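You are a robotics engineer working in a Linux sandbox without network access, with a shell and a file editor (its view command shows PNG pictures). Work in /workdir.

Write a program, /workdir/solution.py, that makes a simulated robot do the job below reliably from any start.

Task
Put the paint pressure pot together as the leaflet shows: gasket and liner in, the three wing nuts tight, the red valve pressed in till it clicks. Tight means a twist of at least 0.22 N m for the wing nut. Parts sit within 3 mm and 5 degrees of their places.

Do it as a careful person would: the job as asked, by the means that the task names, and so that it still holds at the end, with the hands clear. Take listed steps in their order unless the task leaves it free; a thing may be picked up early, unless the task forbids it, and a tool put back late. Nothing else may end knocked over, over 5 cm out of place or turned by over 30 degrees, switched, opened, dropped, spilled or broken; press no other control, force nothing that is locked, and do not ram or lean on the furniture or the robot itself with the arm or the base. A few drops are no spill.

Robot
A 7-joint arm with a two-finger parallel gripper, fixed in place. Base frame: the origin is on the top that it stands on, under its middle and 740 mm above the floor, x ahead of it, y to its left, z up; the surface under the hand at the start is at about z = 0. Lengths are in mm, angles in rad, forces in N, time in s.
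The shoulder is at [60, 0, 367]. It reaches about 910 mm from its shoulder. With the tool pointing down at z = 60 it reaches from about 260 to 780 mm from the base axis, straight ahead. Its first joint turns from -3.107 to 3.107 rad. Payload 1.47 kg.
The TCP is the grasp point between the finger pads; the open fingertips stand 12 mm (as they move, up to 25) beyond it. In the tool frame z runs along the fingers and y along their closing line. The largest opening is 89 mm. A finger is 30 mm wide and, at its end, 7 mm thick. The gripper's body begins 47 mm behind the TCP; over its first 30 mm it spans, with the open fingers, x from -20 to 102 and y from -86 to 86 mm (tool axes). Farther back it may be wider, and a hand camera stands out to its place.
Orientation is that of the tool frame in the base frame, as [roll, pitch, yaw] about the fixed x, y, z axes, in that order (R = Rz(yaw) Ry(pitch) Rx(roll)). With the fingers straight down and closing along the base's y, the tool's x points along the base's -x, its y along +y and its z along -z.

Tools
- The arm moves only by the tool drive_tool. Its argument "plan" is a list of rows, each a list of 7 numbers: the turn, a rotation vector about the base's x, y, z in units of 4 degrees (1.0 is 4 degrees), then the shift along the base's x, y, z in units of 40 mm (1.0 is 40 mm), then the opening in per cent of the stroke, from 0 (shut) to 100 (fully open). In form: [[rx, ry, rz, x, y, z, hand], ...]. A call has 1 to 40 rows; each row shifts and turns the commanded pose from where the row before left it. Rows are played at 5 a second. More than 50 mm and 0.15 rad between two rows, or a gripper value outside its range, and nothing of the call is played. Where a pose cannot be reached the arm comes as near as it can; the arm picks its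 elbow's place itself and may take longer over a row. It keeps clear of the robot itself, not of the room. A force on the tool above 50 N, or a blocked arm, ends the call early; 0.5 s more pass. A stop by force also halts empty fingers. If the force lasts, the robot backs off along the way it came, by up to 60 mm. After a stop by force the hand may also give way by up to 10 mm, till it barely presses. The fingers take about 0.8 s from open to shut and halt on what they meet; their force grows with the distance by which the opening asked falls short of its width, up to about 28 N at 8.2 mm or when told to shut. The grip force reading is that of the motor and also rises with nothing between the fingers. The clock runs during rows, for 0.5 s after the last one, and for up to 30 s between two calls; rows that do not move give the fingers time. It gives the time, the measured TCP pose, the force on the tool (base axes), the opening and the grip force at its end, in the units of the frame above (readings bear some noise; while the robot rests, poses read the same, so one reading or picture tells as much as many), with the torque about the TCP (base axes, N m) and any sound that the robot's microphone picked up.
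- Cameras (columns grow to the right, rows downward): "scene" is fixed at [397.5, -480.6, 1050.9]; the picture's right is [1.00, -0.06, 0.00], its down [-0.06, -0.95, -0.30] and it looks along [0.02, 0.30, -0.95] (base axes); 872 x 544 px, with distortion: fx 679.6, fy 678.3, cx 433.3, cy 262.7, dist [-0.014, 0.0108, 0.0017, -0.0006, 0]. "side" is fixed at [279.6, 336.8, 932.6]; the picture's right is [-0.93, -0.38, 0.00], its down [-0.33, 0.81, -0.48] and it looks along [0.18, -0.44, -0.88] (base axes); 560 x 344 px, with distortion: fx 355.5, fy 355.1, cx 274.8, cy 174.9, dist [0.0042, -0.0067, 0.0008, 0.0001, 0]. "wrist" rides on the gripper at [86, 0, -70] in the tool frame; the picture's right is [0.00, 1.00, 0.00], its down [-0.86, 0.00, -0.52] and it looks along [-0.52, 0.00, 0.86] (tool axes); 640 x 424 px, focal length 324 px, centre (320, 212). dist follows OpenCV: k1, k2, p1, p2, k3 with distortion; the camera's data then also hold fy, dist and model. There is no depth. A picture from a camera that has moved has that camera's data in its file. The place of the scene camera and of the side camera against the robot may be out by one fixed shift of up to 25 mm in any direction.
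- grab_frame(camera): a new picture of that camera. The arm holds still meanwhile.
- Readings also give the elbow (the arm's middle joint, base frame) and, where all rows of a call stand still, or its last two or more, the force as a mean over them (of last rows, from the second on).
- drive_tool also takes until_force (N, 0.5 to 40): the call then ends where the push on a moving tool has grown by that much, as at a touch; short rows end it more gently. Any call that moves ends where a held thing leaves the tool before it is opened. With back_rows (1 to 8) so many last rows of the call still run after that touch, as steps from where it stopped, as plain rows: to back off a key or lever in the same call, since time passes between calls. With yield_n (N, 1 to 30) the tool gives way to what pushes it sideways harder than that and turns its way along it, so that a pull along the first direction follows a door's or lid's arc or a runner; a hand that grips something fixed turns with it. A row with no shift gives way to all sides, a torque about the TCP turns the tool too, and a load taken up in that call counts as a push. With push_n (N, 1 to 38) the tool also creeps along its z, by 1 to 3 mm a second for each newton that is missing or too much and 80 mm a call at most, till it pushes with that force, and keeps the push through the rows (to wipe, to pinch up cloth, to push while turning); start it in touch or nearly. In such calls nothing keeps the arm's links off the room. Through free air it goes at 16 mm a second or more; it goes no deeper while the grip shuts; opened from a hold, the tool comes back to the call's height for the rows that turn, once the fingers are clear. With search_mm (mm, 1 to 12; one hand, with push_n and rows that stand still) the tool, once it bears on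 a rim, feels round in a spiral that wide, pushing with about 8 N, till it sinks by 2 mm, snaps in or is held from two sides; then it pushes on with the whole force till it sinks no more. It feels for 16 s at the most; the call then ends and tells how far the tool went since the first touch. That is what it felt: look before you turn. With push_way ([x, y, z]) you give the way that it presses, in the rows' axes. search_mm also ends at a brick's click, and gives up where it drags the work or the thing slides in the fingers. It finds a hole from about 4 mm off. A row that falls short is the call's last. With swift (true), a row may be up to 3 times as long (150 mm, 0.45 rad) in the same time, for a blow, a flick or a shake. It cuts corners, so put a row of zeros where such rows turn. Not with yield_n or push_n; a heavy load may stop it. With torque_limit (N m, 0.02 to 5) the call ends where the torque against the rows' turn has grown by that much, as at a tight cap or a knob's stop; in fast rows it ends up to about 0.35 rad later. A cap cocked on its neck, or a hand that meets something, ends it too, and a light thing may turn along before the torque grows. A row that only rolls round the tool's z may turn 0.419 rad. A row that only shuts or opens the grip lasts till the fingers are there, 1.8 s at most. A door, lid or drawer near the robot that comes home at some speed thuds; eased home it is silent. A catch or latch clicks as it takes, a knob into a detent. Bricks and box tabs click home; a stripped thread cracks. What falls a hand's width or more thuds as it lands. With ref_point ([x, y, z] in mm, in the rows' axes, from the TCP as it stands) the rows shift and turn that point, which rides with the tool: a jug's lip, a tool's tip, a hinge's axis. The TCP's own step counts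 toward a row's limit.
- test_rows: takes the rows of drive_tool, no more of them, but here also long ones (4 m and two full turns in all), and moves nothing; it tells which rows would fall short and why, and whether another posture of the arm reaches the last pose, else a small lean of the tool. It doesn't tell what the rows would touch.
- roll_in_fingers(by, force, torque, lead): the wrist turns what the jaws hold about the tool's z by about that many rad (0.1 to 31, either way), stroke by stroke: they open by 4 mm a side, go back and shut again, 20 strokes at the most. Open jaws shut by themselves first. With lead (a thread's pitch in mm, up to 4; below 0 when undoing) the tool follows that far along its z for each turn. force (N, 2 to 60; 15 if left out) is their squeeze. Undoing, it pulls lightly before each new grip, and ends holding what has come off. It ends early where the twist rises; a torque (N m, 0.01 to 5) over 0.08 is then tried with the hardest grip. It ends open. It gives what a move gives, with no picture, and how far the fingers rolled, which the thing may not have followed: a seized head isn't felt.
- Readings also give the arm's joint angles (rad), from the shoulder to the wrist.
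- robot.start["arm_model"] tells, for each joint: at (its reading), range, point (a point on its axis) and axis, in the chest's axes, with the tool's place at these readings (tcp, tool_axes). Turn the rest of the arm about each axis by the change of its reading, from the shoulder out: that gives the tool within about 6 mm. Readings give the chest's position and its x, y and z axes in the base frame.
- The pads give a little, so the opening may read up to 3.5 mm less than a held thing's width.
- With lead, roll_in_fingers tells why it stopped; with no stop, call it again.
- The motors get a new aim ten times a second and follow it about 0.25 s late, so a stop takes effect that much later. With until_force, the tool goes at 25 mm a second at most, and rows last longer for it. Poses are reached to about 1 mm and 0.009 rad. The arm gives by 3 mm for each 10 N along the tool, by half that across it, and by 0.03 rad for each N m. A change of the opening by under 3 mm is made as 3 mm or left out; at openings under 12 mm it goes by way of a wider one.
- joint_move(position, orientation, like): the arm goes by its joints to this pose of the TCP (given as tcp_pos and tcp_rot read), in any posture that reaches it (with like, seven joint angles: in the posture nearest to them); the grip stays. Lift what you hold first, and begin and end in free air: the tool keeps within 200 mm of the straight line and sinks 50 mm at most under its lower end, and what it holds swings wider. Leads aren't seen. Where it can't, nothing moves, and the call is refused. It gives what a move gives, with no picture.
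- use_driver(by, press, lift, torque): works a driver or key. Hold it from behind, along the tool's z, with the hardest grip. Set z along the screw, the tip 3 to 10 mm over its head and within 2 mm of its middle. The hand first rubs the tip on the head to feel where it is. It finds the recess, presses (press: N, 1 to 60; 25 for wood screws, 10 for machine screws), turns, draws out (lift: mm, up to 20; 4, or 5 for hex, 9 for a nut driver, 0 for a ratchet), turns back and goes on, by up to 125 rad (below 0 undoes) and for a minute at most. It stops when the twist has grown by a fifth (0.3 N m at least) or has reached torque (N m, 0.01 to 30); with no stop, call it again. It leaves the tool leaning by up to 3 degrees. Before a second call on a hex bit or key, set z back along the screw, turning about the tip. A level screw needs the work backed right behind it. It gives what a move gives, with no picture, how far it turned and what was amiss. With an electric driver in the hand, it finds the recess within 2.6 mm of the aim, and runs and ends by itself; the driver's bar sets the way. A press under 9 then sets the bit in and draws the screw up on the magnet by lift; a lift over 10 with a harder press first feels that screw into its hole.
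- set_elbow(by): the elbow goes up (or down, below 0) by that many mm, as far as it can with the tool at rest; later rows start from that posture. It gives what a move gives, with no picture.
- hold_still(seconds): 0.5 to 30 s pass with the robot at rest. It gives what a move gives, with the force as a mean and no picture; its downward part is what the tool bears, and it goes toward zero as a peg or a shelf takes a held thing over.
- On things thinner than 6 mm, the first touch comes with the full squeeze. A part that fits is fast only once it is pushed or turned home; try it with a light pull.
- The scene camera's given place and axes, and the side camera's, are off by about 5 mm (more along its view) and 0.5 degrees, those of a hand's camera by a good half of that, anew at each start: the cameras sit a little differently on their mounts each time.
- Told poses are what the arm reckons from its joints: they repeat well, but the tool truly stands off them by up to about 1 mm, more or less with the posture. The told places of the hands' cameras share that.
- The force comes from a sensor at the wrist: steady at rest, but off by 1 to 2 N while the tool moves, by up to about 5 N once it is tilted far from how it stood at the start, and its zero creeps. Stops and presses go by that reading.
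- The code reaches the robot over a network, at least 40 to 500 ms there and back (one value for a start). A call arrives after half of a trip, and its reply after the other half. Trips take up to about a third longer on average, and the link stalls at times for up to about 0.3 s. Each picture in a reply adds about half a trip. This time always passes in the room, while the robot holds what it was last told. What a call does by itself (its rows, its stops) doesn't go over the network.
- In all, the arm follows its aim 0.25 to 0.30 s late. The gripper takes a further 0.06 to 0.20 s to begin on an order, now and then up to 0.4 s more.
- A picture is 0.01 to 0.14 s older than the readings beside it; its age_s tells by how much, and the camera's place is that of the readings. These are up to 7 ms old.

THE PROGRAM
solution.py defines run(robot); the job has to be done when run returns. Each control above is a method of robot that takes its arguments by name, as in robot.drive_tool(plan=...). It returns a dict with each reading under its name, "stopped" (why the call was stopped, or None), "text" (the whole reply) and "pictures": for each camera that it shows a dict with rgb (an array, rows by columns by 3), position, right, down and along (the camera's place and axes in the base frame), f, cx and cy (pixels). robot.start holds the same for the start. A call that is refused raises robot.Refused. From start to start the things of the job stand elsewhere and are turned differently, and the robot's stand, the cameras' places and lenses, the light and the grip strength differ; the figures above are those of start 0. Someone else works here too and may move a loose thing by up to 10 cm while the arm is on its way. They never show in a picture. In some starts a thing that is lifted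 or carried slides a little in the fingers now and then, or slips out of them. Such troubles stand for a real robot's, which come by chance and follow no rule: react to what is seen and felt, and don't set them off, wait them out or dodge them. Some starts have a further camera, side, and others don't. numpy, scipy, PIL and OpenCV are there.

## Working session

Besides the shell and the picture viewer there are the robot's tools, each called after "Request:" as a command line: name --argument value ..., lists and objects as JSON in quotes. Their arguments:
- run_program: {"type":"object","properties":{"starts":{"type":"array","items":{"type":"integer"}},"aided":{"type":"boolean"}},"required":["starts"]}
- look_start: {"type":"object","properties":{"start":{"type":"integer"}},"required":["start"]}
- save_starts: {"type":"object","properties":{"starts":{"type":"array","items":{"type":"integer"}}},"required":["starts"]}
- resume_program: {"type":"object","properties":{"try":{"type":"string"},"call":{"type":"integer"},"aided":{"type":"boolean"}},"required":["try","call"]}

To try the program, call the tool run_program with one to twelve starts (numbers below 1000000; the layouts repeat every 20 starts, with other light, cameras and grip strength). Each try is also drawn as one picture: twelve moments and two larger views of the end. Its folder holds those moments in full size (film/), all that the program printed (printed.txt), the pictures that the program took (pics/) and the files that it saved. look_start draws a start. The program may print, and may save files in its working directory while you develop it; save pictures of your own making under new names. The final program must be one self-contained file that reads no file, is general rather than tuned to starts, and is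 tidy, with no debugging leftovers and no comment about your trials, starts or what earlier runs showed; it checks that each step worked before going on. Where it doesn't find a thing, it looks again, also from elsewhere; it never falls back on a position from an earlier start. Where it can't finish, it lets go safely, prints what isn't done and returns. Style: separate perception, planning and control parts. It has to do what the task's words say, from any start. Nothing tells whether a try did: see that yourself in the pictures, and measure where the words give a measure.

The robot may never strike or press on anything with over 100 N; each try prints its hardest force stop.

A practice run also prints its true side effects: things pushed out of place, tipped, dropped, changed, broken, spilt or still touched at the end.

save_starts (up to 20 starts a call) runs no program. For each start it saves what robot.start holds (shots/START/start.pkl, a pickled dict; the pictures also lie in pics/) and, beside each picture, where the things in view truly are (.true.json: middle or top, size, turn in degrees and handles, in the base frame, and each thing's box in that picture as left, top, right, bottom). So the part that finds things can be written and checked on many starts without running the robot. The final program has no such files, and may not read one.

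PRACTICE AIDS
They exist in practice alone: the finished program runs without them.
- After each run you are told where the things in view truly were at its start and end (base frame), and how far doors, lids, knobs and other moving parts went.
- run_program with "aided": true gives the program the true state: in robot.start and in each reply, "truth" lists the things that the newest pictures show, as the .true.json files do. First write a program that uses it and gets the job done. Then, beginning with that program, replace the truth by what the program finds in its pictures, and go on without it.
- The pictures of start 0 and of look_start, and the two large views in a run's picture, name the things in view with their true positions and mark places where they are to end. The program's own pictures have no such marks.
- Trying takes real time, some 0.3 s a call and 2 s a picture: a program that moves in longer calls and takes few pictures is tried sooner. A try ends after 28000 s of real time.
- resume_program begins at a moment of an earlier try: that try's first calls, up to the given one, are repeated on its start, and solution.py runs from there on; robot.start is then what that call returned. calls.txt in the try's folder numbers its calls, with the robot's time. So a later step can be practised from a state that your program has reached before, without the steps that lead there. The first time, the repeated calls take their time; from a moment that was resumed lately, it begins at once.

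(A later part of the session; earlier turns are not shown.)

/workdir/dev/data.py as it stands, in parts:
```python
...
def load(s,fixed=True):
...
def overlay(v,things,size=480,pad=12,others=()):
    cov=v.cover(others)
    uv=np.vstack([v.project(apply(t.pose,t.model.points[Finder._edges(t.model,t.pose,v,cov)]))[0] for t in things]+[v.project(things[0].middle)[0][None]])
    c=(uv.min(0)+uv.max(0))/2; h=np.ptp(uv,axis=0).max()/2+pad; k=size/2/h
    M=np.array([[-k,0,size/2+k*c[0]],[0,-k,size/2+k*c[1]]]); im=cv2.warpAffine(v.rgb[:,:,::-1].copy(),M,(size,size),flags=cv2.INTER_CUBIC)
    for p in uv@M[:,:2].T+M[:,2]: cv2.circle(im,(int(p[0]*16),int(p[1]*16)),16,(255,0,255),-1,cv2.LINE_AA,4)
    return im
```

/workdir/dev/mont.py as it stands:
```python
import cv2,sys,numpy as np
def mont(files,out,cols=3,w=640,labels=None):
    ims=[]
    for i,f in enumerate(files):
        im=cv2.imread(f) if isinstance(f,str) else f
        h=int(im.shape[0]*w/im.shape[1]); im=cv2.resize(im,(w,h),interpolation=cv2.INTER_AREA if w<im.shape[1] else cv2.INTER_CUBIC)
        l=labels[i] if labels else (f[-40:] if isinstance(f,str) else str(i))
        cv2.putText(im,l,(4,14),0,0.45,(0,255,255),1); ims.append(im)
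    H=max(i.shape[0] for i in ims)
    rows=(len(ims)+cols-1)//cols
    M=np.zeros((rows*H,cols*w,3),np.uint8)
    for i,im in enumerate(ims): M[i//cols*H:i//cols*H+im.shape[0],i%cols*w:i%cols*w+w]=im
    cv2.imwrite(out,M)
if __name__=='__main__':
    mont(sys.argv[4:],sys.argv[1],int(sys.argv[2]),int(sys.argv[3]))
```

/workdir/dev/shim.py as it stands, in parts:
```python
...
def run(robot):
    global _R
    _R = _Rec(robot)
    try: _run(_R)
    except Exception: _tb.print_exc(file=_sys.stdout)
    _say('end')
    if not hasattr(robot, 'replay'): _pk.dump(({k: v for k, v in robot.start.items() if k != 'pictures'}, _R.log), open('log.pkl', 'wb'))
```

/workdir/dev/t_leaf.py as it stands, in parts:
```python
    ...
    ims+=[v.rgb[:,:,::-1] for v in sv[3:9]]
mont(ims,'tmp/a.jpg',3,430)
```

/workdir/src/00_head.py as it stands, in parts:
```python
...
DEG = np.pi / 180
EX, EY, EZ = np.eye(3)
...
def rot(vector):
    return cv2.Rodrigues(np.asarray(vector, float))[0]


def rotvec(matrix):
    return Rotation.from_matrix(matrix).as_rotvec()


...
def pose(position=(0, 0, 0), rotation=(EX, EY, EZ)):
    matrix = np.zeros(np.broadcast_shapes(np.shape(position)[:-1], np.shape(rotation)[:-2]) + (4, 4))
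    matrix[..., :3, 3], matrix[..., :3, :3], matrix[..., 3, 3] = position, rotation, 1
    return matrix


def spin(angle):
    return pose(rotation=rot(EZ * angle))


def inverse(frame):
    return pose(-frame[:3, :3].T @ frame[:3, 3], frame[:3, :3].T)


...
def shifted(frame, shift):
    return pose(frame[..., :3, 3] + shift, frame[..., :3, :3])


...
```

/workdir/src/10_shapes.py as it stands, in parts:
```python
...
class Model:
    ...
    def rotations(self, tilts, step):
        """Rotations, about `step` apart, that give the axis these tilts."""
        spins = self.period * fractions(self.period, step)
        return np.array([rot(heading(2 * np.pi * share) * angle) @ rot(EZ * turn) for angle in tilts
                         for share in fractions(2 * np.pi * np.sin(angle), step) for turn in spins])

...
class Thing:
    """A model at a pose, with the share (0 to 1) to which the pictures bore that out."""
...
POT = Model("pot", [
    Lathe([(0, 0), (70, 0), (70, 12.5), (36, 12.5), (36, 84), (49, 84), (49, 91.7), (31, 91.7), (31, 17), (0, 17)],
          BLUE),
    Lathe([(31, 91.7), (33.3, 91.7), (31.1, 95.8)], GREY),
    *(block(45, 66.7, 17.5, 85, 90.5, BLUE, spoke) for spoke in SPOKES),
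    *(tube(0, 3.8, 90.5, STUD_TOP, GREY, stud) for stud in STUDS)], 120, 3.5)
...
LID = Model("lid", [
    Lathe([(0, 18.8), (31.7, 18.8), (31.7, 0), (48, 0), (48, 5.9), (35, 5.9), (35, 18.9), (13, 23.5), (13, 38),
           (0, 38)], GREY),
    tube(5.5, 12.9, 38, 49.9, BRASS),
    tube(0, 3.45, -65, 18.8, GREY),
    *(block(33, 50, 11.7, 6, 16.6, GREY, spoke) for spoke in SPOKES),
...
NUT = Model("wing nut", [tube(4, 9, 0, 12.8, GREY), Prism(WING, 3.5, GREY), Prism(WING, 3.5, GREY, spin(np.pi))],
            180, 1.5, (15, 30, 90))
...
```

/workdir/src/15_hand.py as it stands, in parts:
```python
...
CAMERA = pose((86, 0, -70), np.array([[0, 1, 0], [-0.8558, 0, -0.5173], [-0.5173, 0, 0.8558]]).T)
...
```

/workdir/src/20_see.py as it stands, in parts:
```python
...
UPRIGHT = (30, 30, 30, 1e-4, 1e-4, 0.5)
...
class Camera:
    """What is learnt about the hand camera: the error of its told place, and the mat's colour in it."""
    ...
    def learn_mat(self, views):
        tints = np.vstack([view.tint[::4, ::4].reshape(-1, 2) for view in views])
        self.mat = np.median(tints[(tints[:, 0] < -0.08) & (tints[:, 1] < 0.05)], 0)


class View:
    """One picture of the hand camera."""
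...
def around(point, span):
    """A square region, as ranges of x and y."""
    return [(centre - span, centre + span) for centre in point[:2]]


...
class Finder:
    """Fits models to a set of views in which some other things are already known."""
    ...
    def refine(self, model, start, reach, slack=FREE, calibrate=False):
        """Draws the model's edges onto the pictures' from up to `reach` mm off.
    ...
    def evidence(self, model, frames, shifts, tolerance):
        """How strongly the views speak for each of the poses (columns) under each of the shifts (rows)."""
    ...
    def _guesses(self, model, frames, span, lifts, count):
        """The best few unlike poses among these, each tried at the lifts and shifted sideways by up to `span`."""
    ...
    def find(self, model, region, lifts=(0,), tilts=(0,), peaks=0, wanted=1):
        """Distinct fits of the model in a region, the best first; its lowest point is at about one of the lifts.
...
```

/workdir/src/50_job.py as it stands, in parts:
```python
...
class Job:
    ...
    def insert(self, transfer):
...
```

```bash
cd /workdir && head -75 runs/018_start5/printed.txt | cut -c1-190; ls runs/018_start5 runs/018_start5/pics | head -30 | tr '\n' ' '; ls runs/018_start5/pics | wc -l
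```

```text
[30 42s c15] survey cam [ 1.8 -4.   2.8] [-0.1 -0.  -0.1]
   leaflet [729.9 115.3   0. ] T0.0 Y-50 s0.77 
   lid board [ 665.5 -261.3    0. ] T0.0 Y-45 s0.90 
   gasket board [267.7 166.9  -0. ] T0.0 Y-43 s0.80 
   pot [425.6 -79.5   0. ] T0.0 Y5 s0.81 
   gasket [237.1 134.3  17. ] T0.2 Y1 s0.85 
   liner [503.1  90.2   0.8] T0.1 Y-6 s0.92 
   lid [ 692.2 -234.5   78.1] T0.3 Y75 s0.79 
   valve [ 776.  -357.2    0.5] T2.6 Y-13 s0.81 
   wing nut [ 612.5 -314.5    8.2] T1.3 Y55 s0.70 
   wing nut [ 483.  -229.5    0.1] T1.8 Y8 s0.70 
   wing nut [ 659.  -361.3    7.9] T1.4 Y8 s0.53 
   wing nut [712.8 -19.9  15.5] T6.1 Y14 s0.33 
Done: finding the parts.
[37 62s c17] place 2v gasket [237.3 134.5  17.2] T0.0 Y2 s0.76 | err [ 0.3  0.5 -0.2] T0 Y-43.0
[37 62s c17] to_seat w18 cost 0.28 lean 0/0 tipz -4.8 lift [ 0.  0. 42.] goal [425.6 -79.5  92. ]
[44 73s c17] take w 16.8 f 27.9
[47 78s c18] see_in_hand d [ 0.1 -0.4  0.4] r [-0.2 -0.4 -0.4] w16.8 gasket [425.7 -78.3 152.6] T0.4 Y6 s0.84 | err [0.7 0.7 0.2] T0 Y-40.0
[47 78s c18] place_pot True 1v pot [425.7 -79.5   0. ] T0.0 Y5 s0.81 | err [0.7 0.5 0. ] T0 Y5.0
[51 83s c19] see_in_hand d [ 0.  -0.3 -0.4] r [-0.   0.2 -0.2] w16.8 gasket [426.1 -79.7 114.8] T0.5 Y6 s0.81 | err [0.1 0.4 0.4] T1 Y-40.0
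[51 83s c19] place_pot True 1v pot [425.6 -79.6   0. ] T0.0 Y5 s0.81 | err [0.6 0.4 0. ] T0 Y5.0
[54 87s c19] move False left [ 0.3  0.3 12.3] F [0.0, 0.4, 0.2]
[61 96s c20] place_pot True 2v pot [425.7 -79.6   0. ] T0.0 Y5 s0.81 | err [0.7 0.4 0. ] T0 Y5.0
[61 96s c20] place 2v gasket [426.4 -79.1  92.1] T0.0 Y6 s0.77 | err [ 0.4  0.9 -0.3] T0 Y-40.0
Done: the gasket.
[66 104s c21] place 2v liner [502.9  90.3   0.4] T0.0 Y-4 s0.89 | err [0.9 0.3 0.1] T0 Y-125.0
[66 104s c23] to_seat w58 cost 0.04 lean 0/0 tipz 73.0 lift [ 0.  0. 42.] goal [425.7 -79.6  18. ]
[73 117s c23] take w 58.1 f 27.1
[76 120s c23] see_in_hand d [-0.5 -0.7  0.3] r [-0.3 -0.2  1. ] w58.1 liner [425.8 -78.2 152.5] T0.2 Y-41 s0.82 | err [-0.1  0.9  0.2] T0 Y-160.0
[76 120s c24] place_pot True 1v pot [425.4 -79.6   0. ] T0.0 Y5 s0.81 | err [0.4 0.4 0. ] T0 Y5.0
[81 127s c24] see_in_hand d [ 0.1 -0.2  0.1] r [ 0.3  0.1 -0.6] w58.1 liner [425.7 -79.  107.8] T0.5 Y-40 s0.83 | err [0.6 0.6 0.5] T1 Y-160.0
[81 127s c24] place_pot True 1v pot [425.9 -79.6   0. ] T0.0 Y5 s0.81 | err [0.9 0.4 0. ] T0 Y5.0
[85 136s c24] move False left [-0.1 -0.4  8. ] F [-0.1, 0.3, 0.7]
[96 149s c26] place_pot True 2v pot [425.6 -79.5   0. ] T0.0 Y5 s0.81 | err [0.6 0.5 0. ] T0 Y5.0
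[96 149s c26] place 2v liner [425.7 -79.9  18.3] T0.0 Y-45 s0.91 | err [ 0.7  1.1 -0. ] T0 Y-160.0
Done: the liner.
[102 158s c27] place 2v lid [ 692.2 -234.2   77.8] T0.0 Y75 s0.72 | err [ 0.3  0.9 -0.2] T0 Y-45.0
[102 158s c28] to_seat w26 cost 0.01 lean 0/0 tipz 27.0 lift [ 0.  0. 84.] goal [425.6 -79.5  97. ]
[109 171s c28] take w 25.9 f 28.3
[112 175s c29] see_in_hand d [ 0.7 -0.5  0.1] r [ 0.  -0.2 -0.2] w25.9 lid [425.8 -78.5 216.8] T0.1 Y125 s0.67 | err [ 0.8  0.5 -0.2] T0 Y5.0
[112 175s c29] place_pot True 1v pot [425.5 -79.8   0. ] T0.0 Y5 s0.81 | err [0.5 0.3 0. ] T0 Y5.0
[117 181s c29] see_in_hand d [-0.4  0.   1.7] r [ 0.2 -0.1 -3.6] w25.9 lid [425.  -79.7 143. ] T0.5 Y128 s0.72 | err [0.6 0.3 0. ] T1 Y8.0
[117 181s c30] place_pot True 1v pot [425.5 -79.7   0. ] T0.0 Y5 s0.81 | err [0.5 0.3 0. ] T0 Y5.0
[121 189s c30] move False left [ 0.  -0.3  3.6] F [0.2, 0.2, -2.6]
[128 197s c31] place_pot True 2v pot [425.6 -79.5   0. ] T0.0 Y5 s0.81 | err [0.6 0.5 0. ] T0 Y5.0
[128 197s c34] place 2v lid [425.6 -79.9  96.8] T0.0 Y126 s0.68 | err [ 0.6  1.1 -0.2] T0 Y6.0
Done: the lid.
[133 209s c36] place 2v wing nut [ 612.3 -314.     8.1] T0.0 Y55 s0.62 | err [ 0.3  1.  -0.3] T0 Y55.0
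[133 209s c37] to_seat w18 cost 0.27 lean 0/0 tipz 2.5 lift [ 0.  0. 42.] goal [420.3 -21.7 126.5]
[140 220s c37] take w 17.1 f 28.0
[142 224s c37]   ! joint_move ['heard: thud', 'stopped: the held thing left the tool; the commanded pose is now the measured one']
Trying again: the wing nut slipped out of the fingers.
[149 231s c39] place_pot True 2v pot [425.6 -79.7   0. ] T0.0 Y5 s0.81 | err [0.6 0.3 0. ] T0 Y5.0
[149 231s c41] place 2v wing nut [516.8 -83.8  -0.1] T0.0 Y59 s0.61 | err [ 0.8  0.2 -0.5] T0 Y59.0
[153 239s c44] place 2v wing nut [516.6 -83.5  -0.3] T0.0 Y59 s0.54 | err [ 0.6  0.5 -0.7] T0 Y59.0
[153 239s c46] to_seat w4 cost 1.19 lean 10/10 tipz 12.7 lift [  0.   0. 144.] goal [420.6 -21.9 126.5]
[162 258s c47] take w 3.8 f 25.3
[164 259s c47] see_in_hand d [ 0.1 -0.   0. ] r [-0.   0.5 -1.3] w3.8 wing nut [420.9 -22.1 144.9] T0.7 Y6 s0.52 | err [0.8 0.8 0.5] T1 Y5.0
[164 259s c48] place_pot True 1v pot [425.7 -79.7   0. ] T0.0 Y5 s0.81 | err [0.7 0.3 0. ] T0 Y5.0
[168 265s c48] move False left [0.3 0.  2.8] F [0.3, -0.3, 0.6]
[175 275s c49] place_pot True 2v pot [425.6 -79.5   0. ] T0.0 Y5 s0.81 | err [0.6 0.5 0. ] T0 Y5.0
[175 275s c50] place 2v wing nut [420.3 -21.6 126.4] T0.0 Y6 s0.72 | err [0.3 0.4 0. ] T0 Y5.0
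[179 281s c51] place_pot True 2v pot [425.6 -79.4   0. ] T0.0 Y5 s0.81 | err [0.6 0.6 0. ] T0 Y5.0
[179 281s c51] place 2v wing nut [420.2 -21.5 126.2] T0.0 Y6 s0.72 | err [ 0.2  0.5 -0.2] T0 Y5.0
[261 412s c53] place_pot True 2v pot [425.5 -79.5   0. ] T0.0 Y5 s0.81 | err [0.5 0.5 0. ] T0 Y5.0
[261 412s c55] place 2v wing nut [420.2 -21.5 119.6] T0.0 Y160 s0.62 | err [0.2 0.5 0.2] T0 Y160.0
[266 422s c57] place 2v wing nut [ 483.4 -229.6   -0.1] T0.0 Y8 s0.63 | err [ 0.4  0.4 -0.5] T0 Y8.0
[266 422s c58] to_seat w18 cost 0.21 lean 0/0 tipz 2.5 lift [ 0.  0. 42.] goal [ 378.  -112.8  126.5]
[273 434s c58] take w 17.1 f 27.8
[276 437s c58] see_in_hand d [ 1.  -0.2 -0.6] r [-0.6 -0.3 -0.3] w17.1 wing nut [ 378.2 -112.6  145.4] T0.7 Y20 s0.66 | err [1.3 0.5 1. ] T0 Y21.0
[276 437s c58] place_pot True 1v pot [426.1 -79.2   0. ] T0.0 Y5 s0.81 | err [1.1 0.8 0. ] T0 Y5.0
[280 442s c58] move False left [-0.2 -0.1  3.4] F [0.7, -0.1, 0.0]
[287 450s c59] place_pot True 2v pot [425.5 -79.3   0. ] T0.0 Y5 s0.81 | err [0.5 0.7 0. ] T0 Y5.0
[287 450s c60] place 2v wing nut [ 377.8 -112.4  125.8] T0.0 Y24 s0.70 | err [ 0.8  0.6 -0.6] T0 Y24.0
[291 455s c61] place_pot True 2v pot [425.5 -79.6   0. ] T0.0 Y5 s0.81 | err [0.5 0.4 0. ] T0 Y5.0
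runs/018_start5: calls.txt film film.png pics printed.txt solution.py  runs/018_start5/pics: 000_scene.json 000_scene.png 000_side.json 000_side.png 000_wrist.json 000_wrist.png 002_wrist.json 002_wrist.png 004_wrist.json 004_wrist.png 007_wrist.json 007_wrist.png 009_wrist.json 009_wrist.png 011_wrist.json 011_wrist.png 014_wrist.json 014_wrist.png 016_wrist.json 016_wrist.png 018_wrist.json 168
```

```bash
cd /workdir && sed -i "s/if not hasattr(robot, 'replay')/if type(robot).__name__ != 'Replay'/" dev/shim.py && cat >> dev/data.py <<'E'
import json
def runview(run,n,cam,opening=89):
    f=f'/workdir/runs/{run}/pics/{n:03d}_wrist'; p=json.load(open(f+'.json')); p['rgb']=cv2.imread(f+'.png')[:,:,::-1]
    v=View(p,cam,pose(),opening); v.tool=v.told@inverse(CAMERA); v.rgb=p['rgb']; v.n=n; return v
def picnums(run): return [int(os.path.basename(f).split('_')[0]) for f in sorted(glob.glob(f'/workdir/runs/{run}/pics/*_wrist.png'),key=lambda f:(len(f),f))][1:]
E
cat > tmp/d.py <<'E'
import sys; sys.path.insert(0,'dev')
from data import *
run='018_start5'; cam=Camera(); cam.error=pose((1.8,-4,2.8),rot(np.array([-.1,0,-.1])*DEG)); N=picnums(run); cam.learn_mat([runview(run,n,cam) for n in N[:9]])
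ims=[]
for last,p,y in((690,(420.1,-20.6,118.4),127),(694,(420.1,-20.6,118.4),127),(153,(516.6,-83.5,-0.3),59),(133,(612.3,-314,8.1),55),(175,(420.3,-21.6,126.4),6),(261,(420.2,-21.5,119.6),160)):
    i=N.index(last); vs=[runview(run,n,cam) for n in N[i-1:i+1]]; F=Finder(vs,[]); f=F.refine(NUT,pose(p)@spin(y*DEG),1.5,UPRIGHT); print(f.support,f.pose[:3,3],rotvec(f.pose[:3,:3])/DEG)
    ims+=[overlay(v,[f],330) for v in vs]
mont(ims,'tmp/a.jpg',4,330)
E
python3 tmp/d.py
```

```text
Traceback (most recent call last):
  File "/workdir/tmp/d.py", line 6, in <module>
    i=N.index(last); vs=[runview(run,n,cam) for n in N[i-1:i+1]]; F=Finder(vs,[]); f=F.refine(NUT,pose(p)@spin(y*DEG),1.5,UPRIGHT); print(f.support,f.pose[:3,3],rotvec(f.pose[:3,:3])/DEG)
ValueError: 690 is not in list
```

View /workdir/tmp/a.jpg

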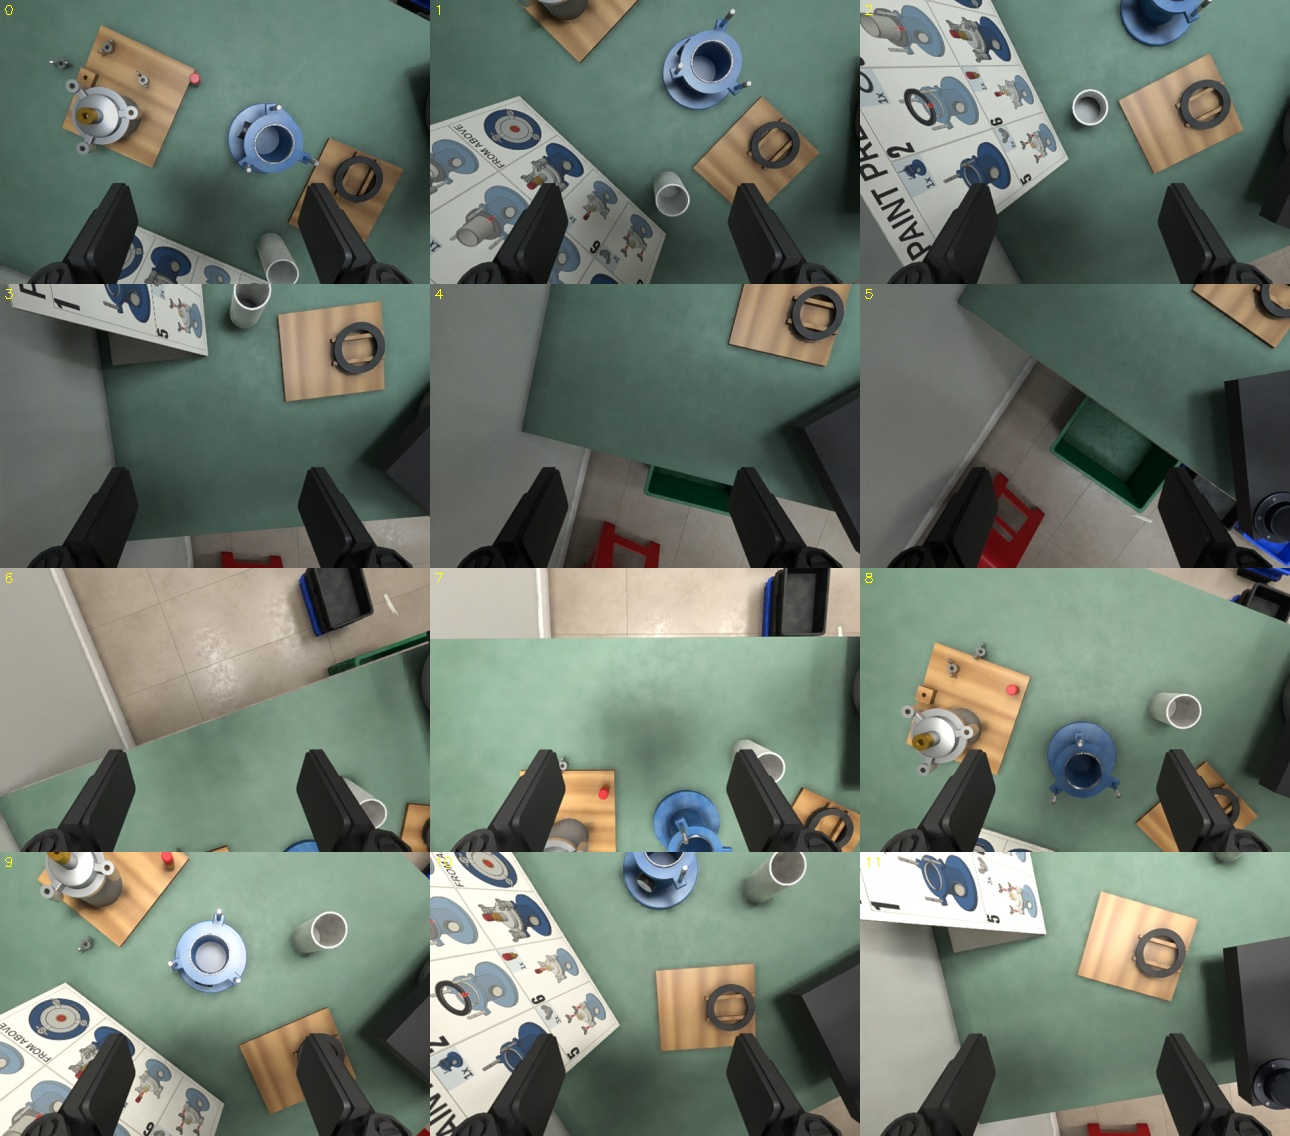

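```bash
cd /workdir && ls runs/018_start5/pics/*wrist.png | sed 's/.*\///;s/_wrist.png//' | tr '\n' ' '; grep -c grab runs/018_start5/calls.txt; grep grab runs/018_start5/calls.txt | tail -12 | tr '\n' ';'
```

```text
000 002 004 007 009 011 014 016 018 021 026 030 034 036 041 045 049 057 062 072 075 079 081 085 094 100 113 117 122 124 128 136 142 152 154 158 160 163 176 178 180 182 188 195 204 207 209 211 298 300 303 306 309 316 326 328 330 332 413 415 420 422 425 432 441 443 445 447 529 531 533 536 593 595 673 675 744 746 748 750 752 754 81
483 755.9 s grab_frame;485 758.8 s grab_frame;541 826.1 s grab_frame;543 828.9 s grab_frame;619 922.5 s grab_frame;621 925.3 s grab_frame;688 1008.5 s grab_frame;690 1011.3 s grab_frame;692 1016.0 s grab_frame;694 1018.8 s grab_frame;696 1023.5 s grab_frame;698 1026.3 s grab_frame;
```

```bash
cd /workdir && python3 - <<'E'
p='dev/data.py'; s=open(p).read()
s=s[:s.index('import json')]+'''import json
@functools.lru_cache(None)
def picfiles(run):
    fs=sorted(glob.glob(f'/workdir/runs/{run}/pics/*_wrist.png'),key=lambda f:(len(f),f)); ns=[int(l.split()[0]) for l in open(f'/workdir/runs/{run}/calls.txt') if 'grab' in l]
    return dict(zip(ns[::-1],fs[::-1]))
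def runview(run,n,cam,opening=89):
    f=picfiles(run)[n]; p=json.load(open(f[:-4]+'.json')); p['rgb']=cv2.imread(f)[:,:,::-1]
    v=View(p,cam,pose(),opening); v.tool=v.told@inverse(CAMERA); v.rgb=p['rgb']; v.n=n; return v
def picnums(run): return sorted(picfiles(run))
def runcam(run):
    import re
    l=[l for l in open(f'/workdir/runs/{run}/printed.txt') if 'survey cam' in l][0]; a=[np.array(x.split(),float) for x in re.findall(r'\\[([^\\]]*)\\]',l.split('cam')[1])]
    cam=Camera(); cam.error=pose(a[0],rot(a[1]*DEG)); cam.learn_mat([runview(run,n,cam) for n in picnums(run)[:9]]); return cam
'''
open(p,'w').write(s)
E
python3 tmp/d.py
```

```text
0.6544375534644996 [420.19 -20.75 118.69] [  0.     0.   126.83]
0.6404331961077845 [420.19 -20.88 118.48] [  0.    0.  126.8]
0.5378578233452798 [516.54 -83.54  -0.16] [-0.    0.   59.31]
0.6174519067075247 [ 612.29 -314.06    8.26] [-0.    0.   55.09]
0.7207746478873239 [420.38 -21.61 126.63] [ 0.   -0.    5.91]
0.629564606741573 [420.23 -21.51 119.74] [ -0.     0.   159.91]
```

View /workdir/tmp/a.jpg

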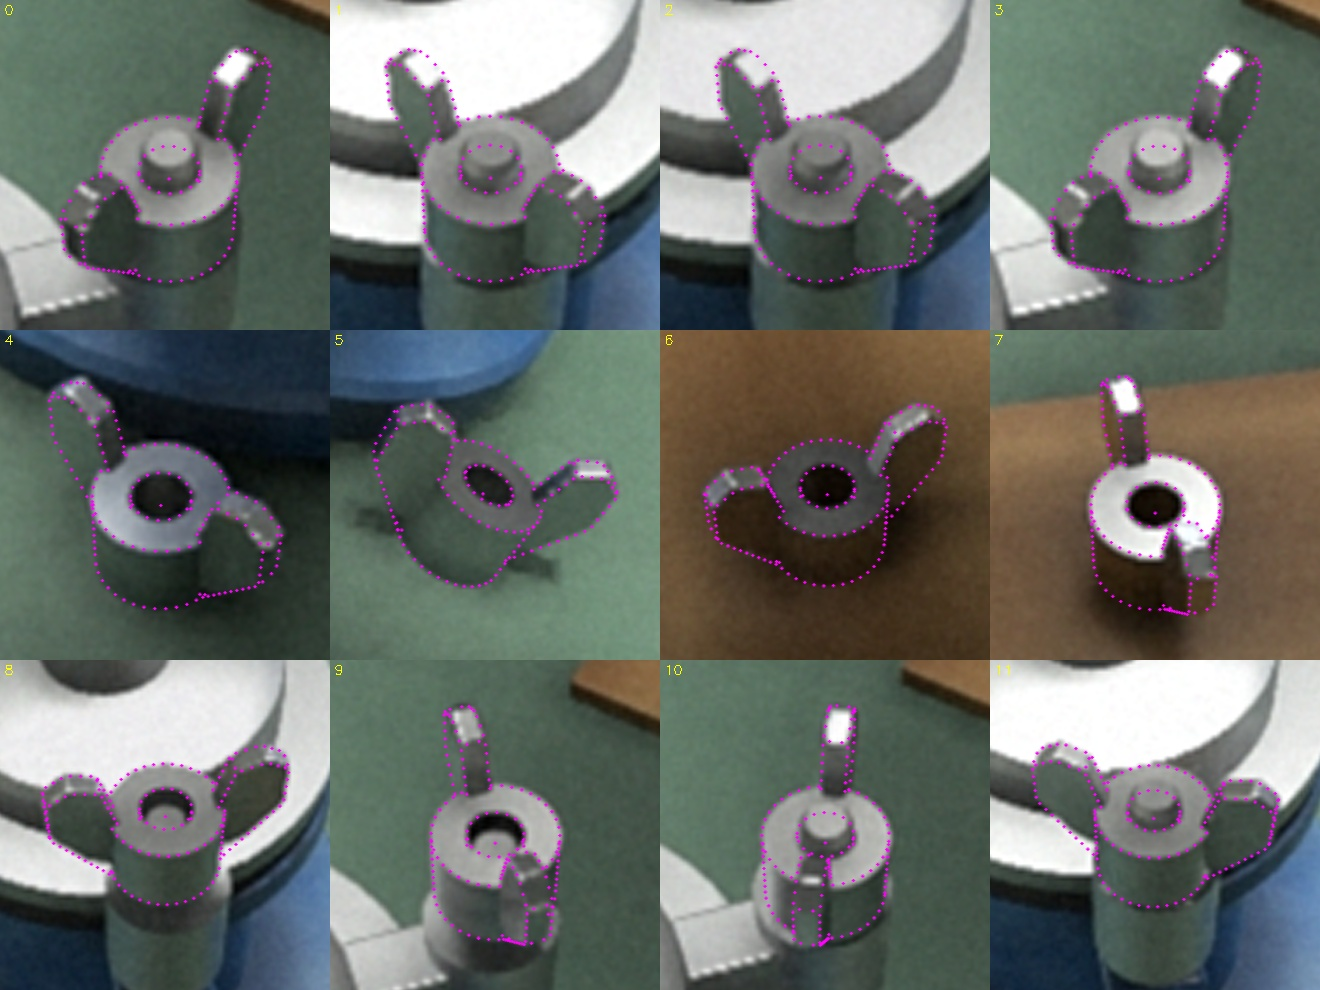

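```bash
cd /workdir && cat > tmp/d.py <<'E'
import sys; sys.path.insert(0,'dev')
from data import *
run='018_start5'; cam=runcam(run); N=picnums(run)
pot=Thing(POT,pose((425.4,-78.7,0))@spin(5*DEG),1); lid=Thing(LID,shifted(pot.pose,EZ*97),1)
for last in (690,694):
    i=N.index(last); vs=[runview(run,n,cam) for n in N[i-1:i+1]]; F=Finder(vs,[pot,lid])
    resting=np.array([NUT.resting(r) for r in NUT.rotations([0],10*DEG)])
    g=F._guesses(NUT,pose((420,-20.7,0))@resting,0.6*NUT.radius,118.5+np.array([-6,0,6]),6); print([(e,f[:3,3],rotvec(f[:3,:3])[2]/DEG) for e,f in g])
    print(F.evidence(NUT,pose((420.2,-20.8,118.6))@resting,np.zeros((1,3)),3.2), F.evidence(NUT,pose((420.2,-20.8,118.6))@resting,np.zeros((1,3)),1))
    print([(f.support,f.pose[:3,3],rotvec(f.pose[:3,:3])/DEG) for f in F.find(NUT,around((420,-20.7),1),118.5+np.array([-6,0,6]))])
E
python3 tmp/d.py
```

```text
[(np.float64(2187.0), array([409.86, -16.64, 118.5 ]), np.float64(115.0)), (np.float64(2056.0), array([411.89, -14.62, 112.5 ]), np.float64(145.0)), (np.float64(1633.0), array([413.92, -12.59, 124.5 ]), np.float64(175.0)), (np.float64(1201.0), array([415.94, -22.73, 112.5 ]), np.float64(84.99999999999999)), (np.float64(1032.0), array([409.86, -10.56, 124.5 ]), np.float64(94.99999999999999)), (np.float64(825.0), array([415.94, -22.73, 118.5 ]), np.float64(64.99999999999999))]
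[[5654. 5366. 4444. 4109. 4698. 4405. 4428. 4377. 4019. 4592. 6555. 7914. 8772. 8580. 6104. 5079. 4853. 5768.]] [[2550. 2380. 1617. 1294. 1657. 1625. 1852. 1953. 1130. 1798. 3388. 4635. 5560. 4444. 2734. 2105. 2109. 3222.]]
[(np.float64(0.30788764859075063), array([420.29, -16.8 , 119.42]), array([ -2.08,   7.28, 157.73]))]
[(np.float64(1982.0), array([409.86, -16.64, 118.5 ]), np.float64(115.0)), (np.float64(1902.0), array([417.97, -16.64, 118.5 ]), np.float64(145.0)), (np.float64(1820.0), array([413.92, -10.56, 124.5 ]), np.float64(165.0)), (np.float64(1745.0), array([411.89, -14.62, 112.5 ]), np.float64(135.0)), (np.float64(925.0), array([415.94, -22.73, 112.5 ]), np.float64(84.99999999999999)), (np.float64(919.0), array([424.06, -24.76, 124.5 ]), np.float64(94.99999999999999))]
[[5210. 5387. 4482. 4037. 4379. 4058. 4157. 4115. 3678. 4279. 6480. 7716. 8420. 8315. 6419. 4895. 3850. 5818.]] [[1955. 2305. 1459. 1151. 1406. 1287. 1431. 1564.  764. 1432. 3138. 4144. 4995. 3960. 3113. 1796. 1087. 2898.]]
[(np.float64(0.28598305465155427), array([420.7 , -20.22, 123.99]), array([ -3.15,  -1.  , 113.81]))]
```

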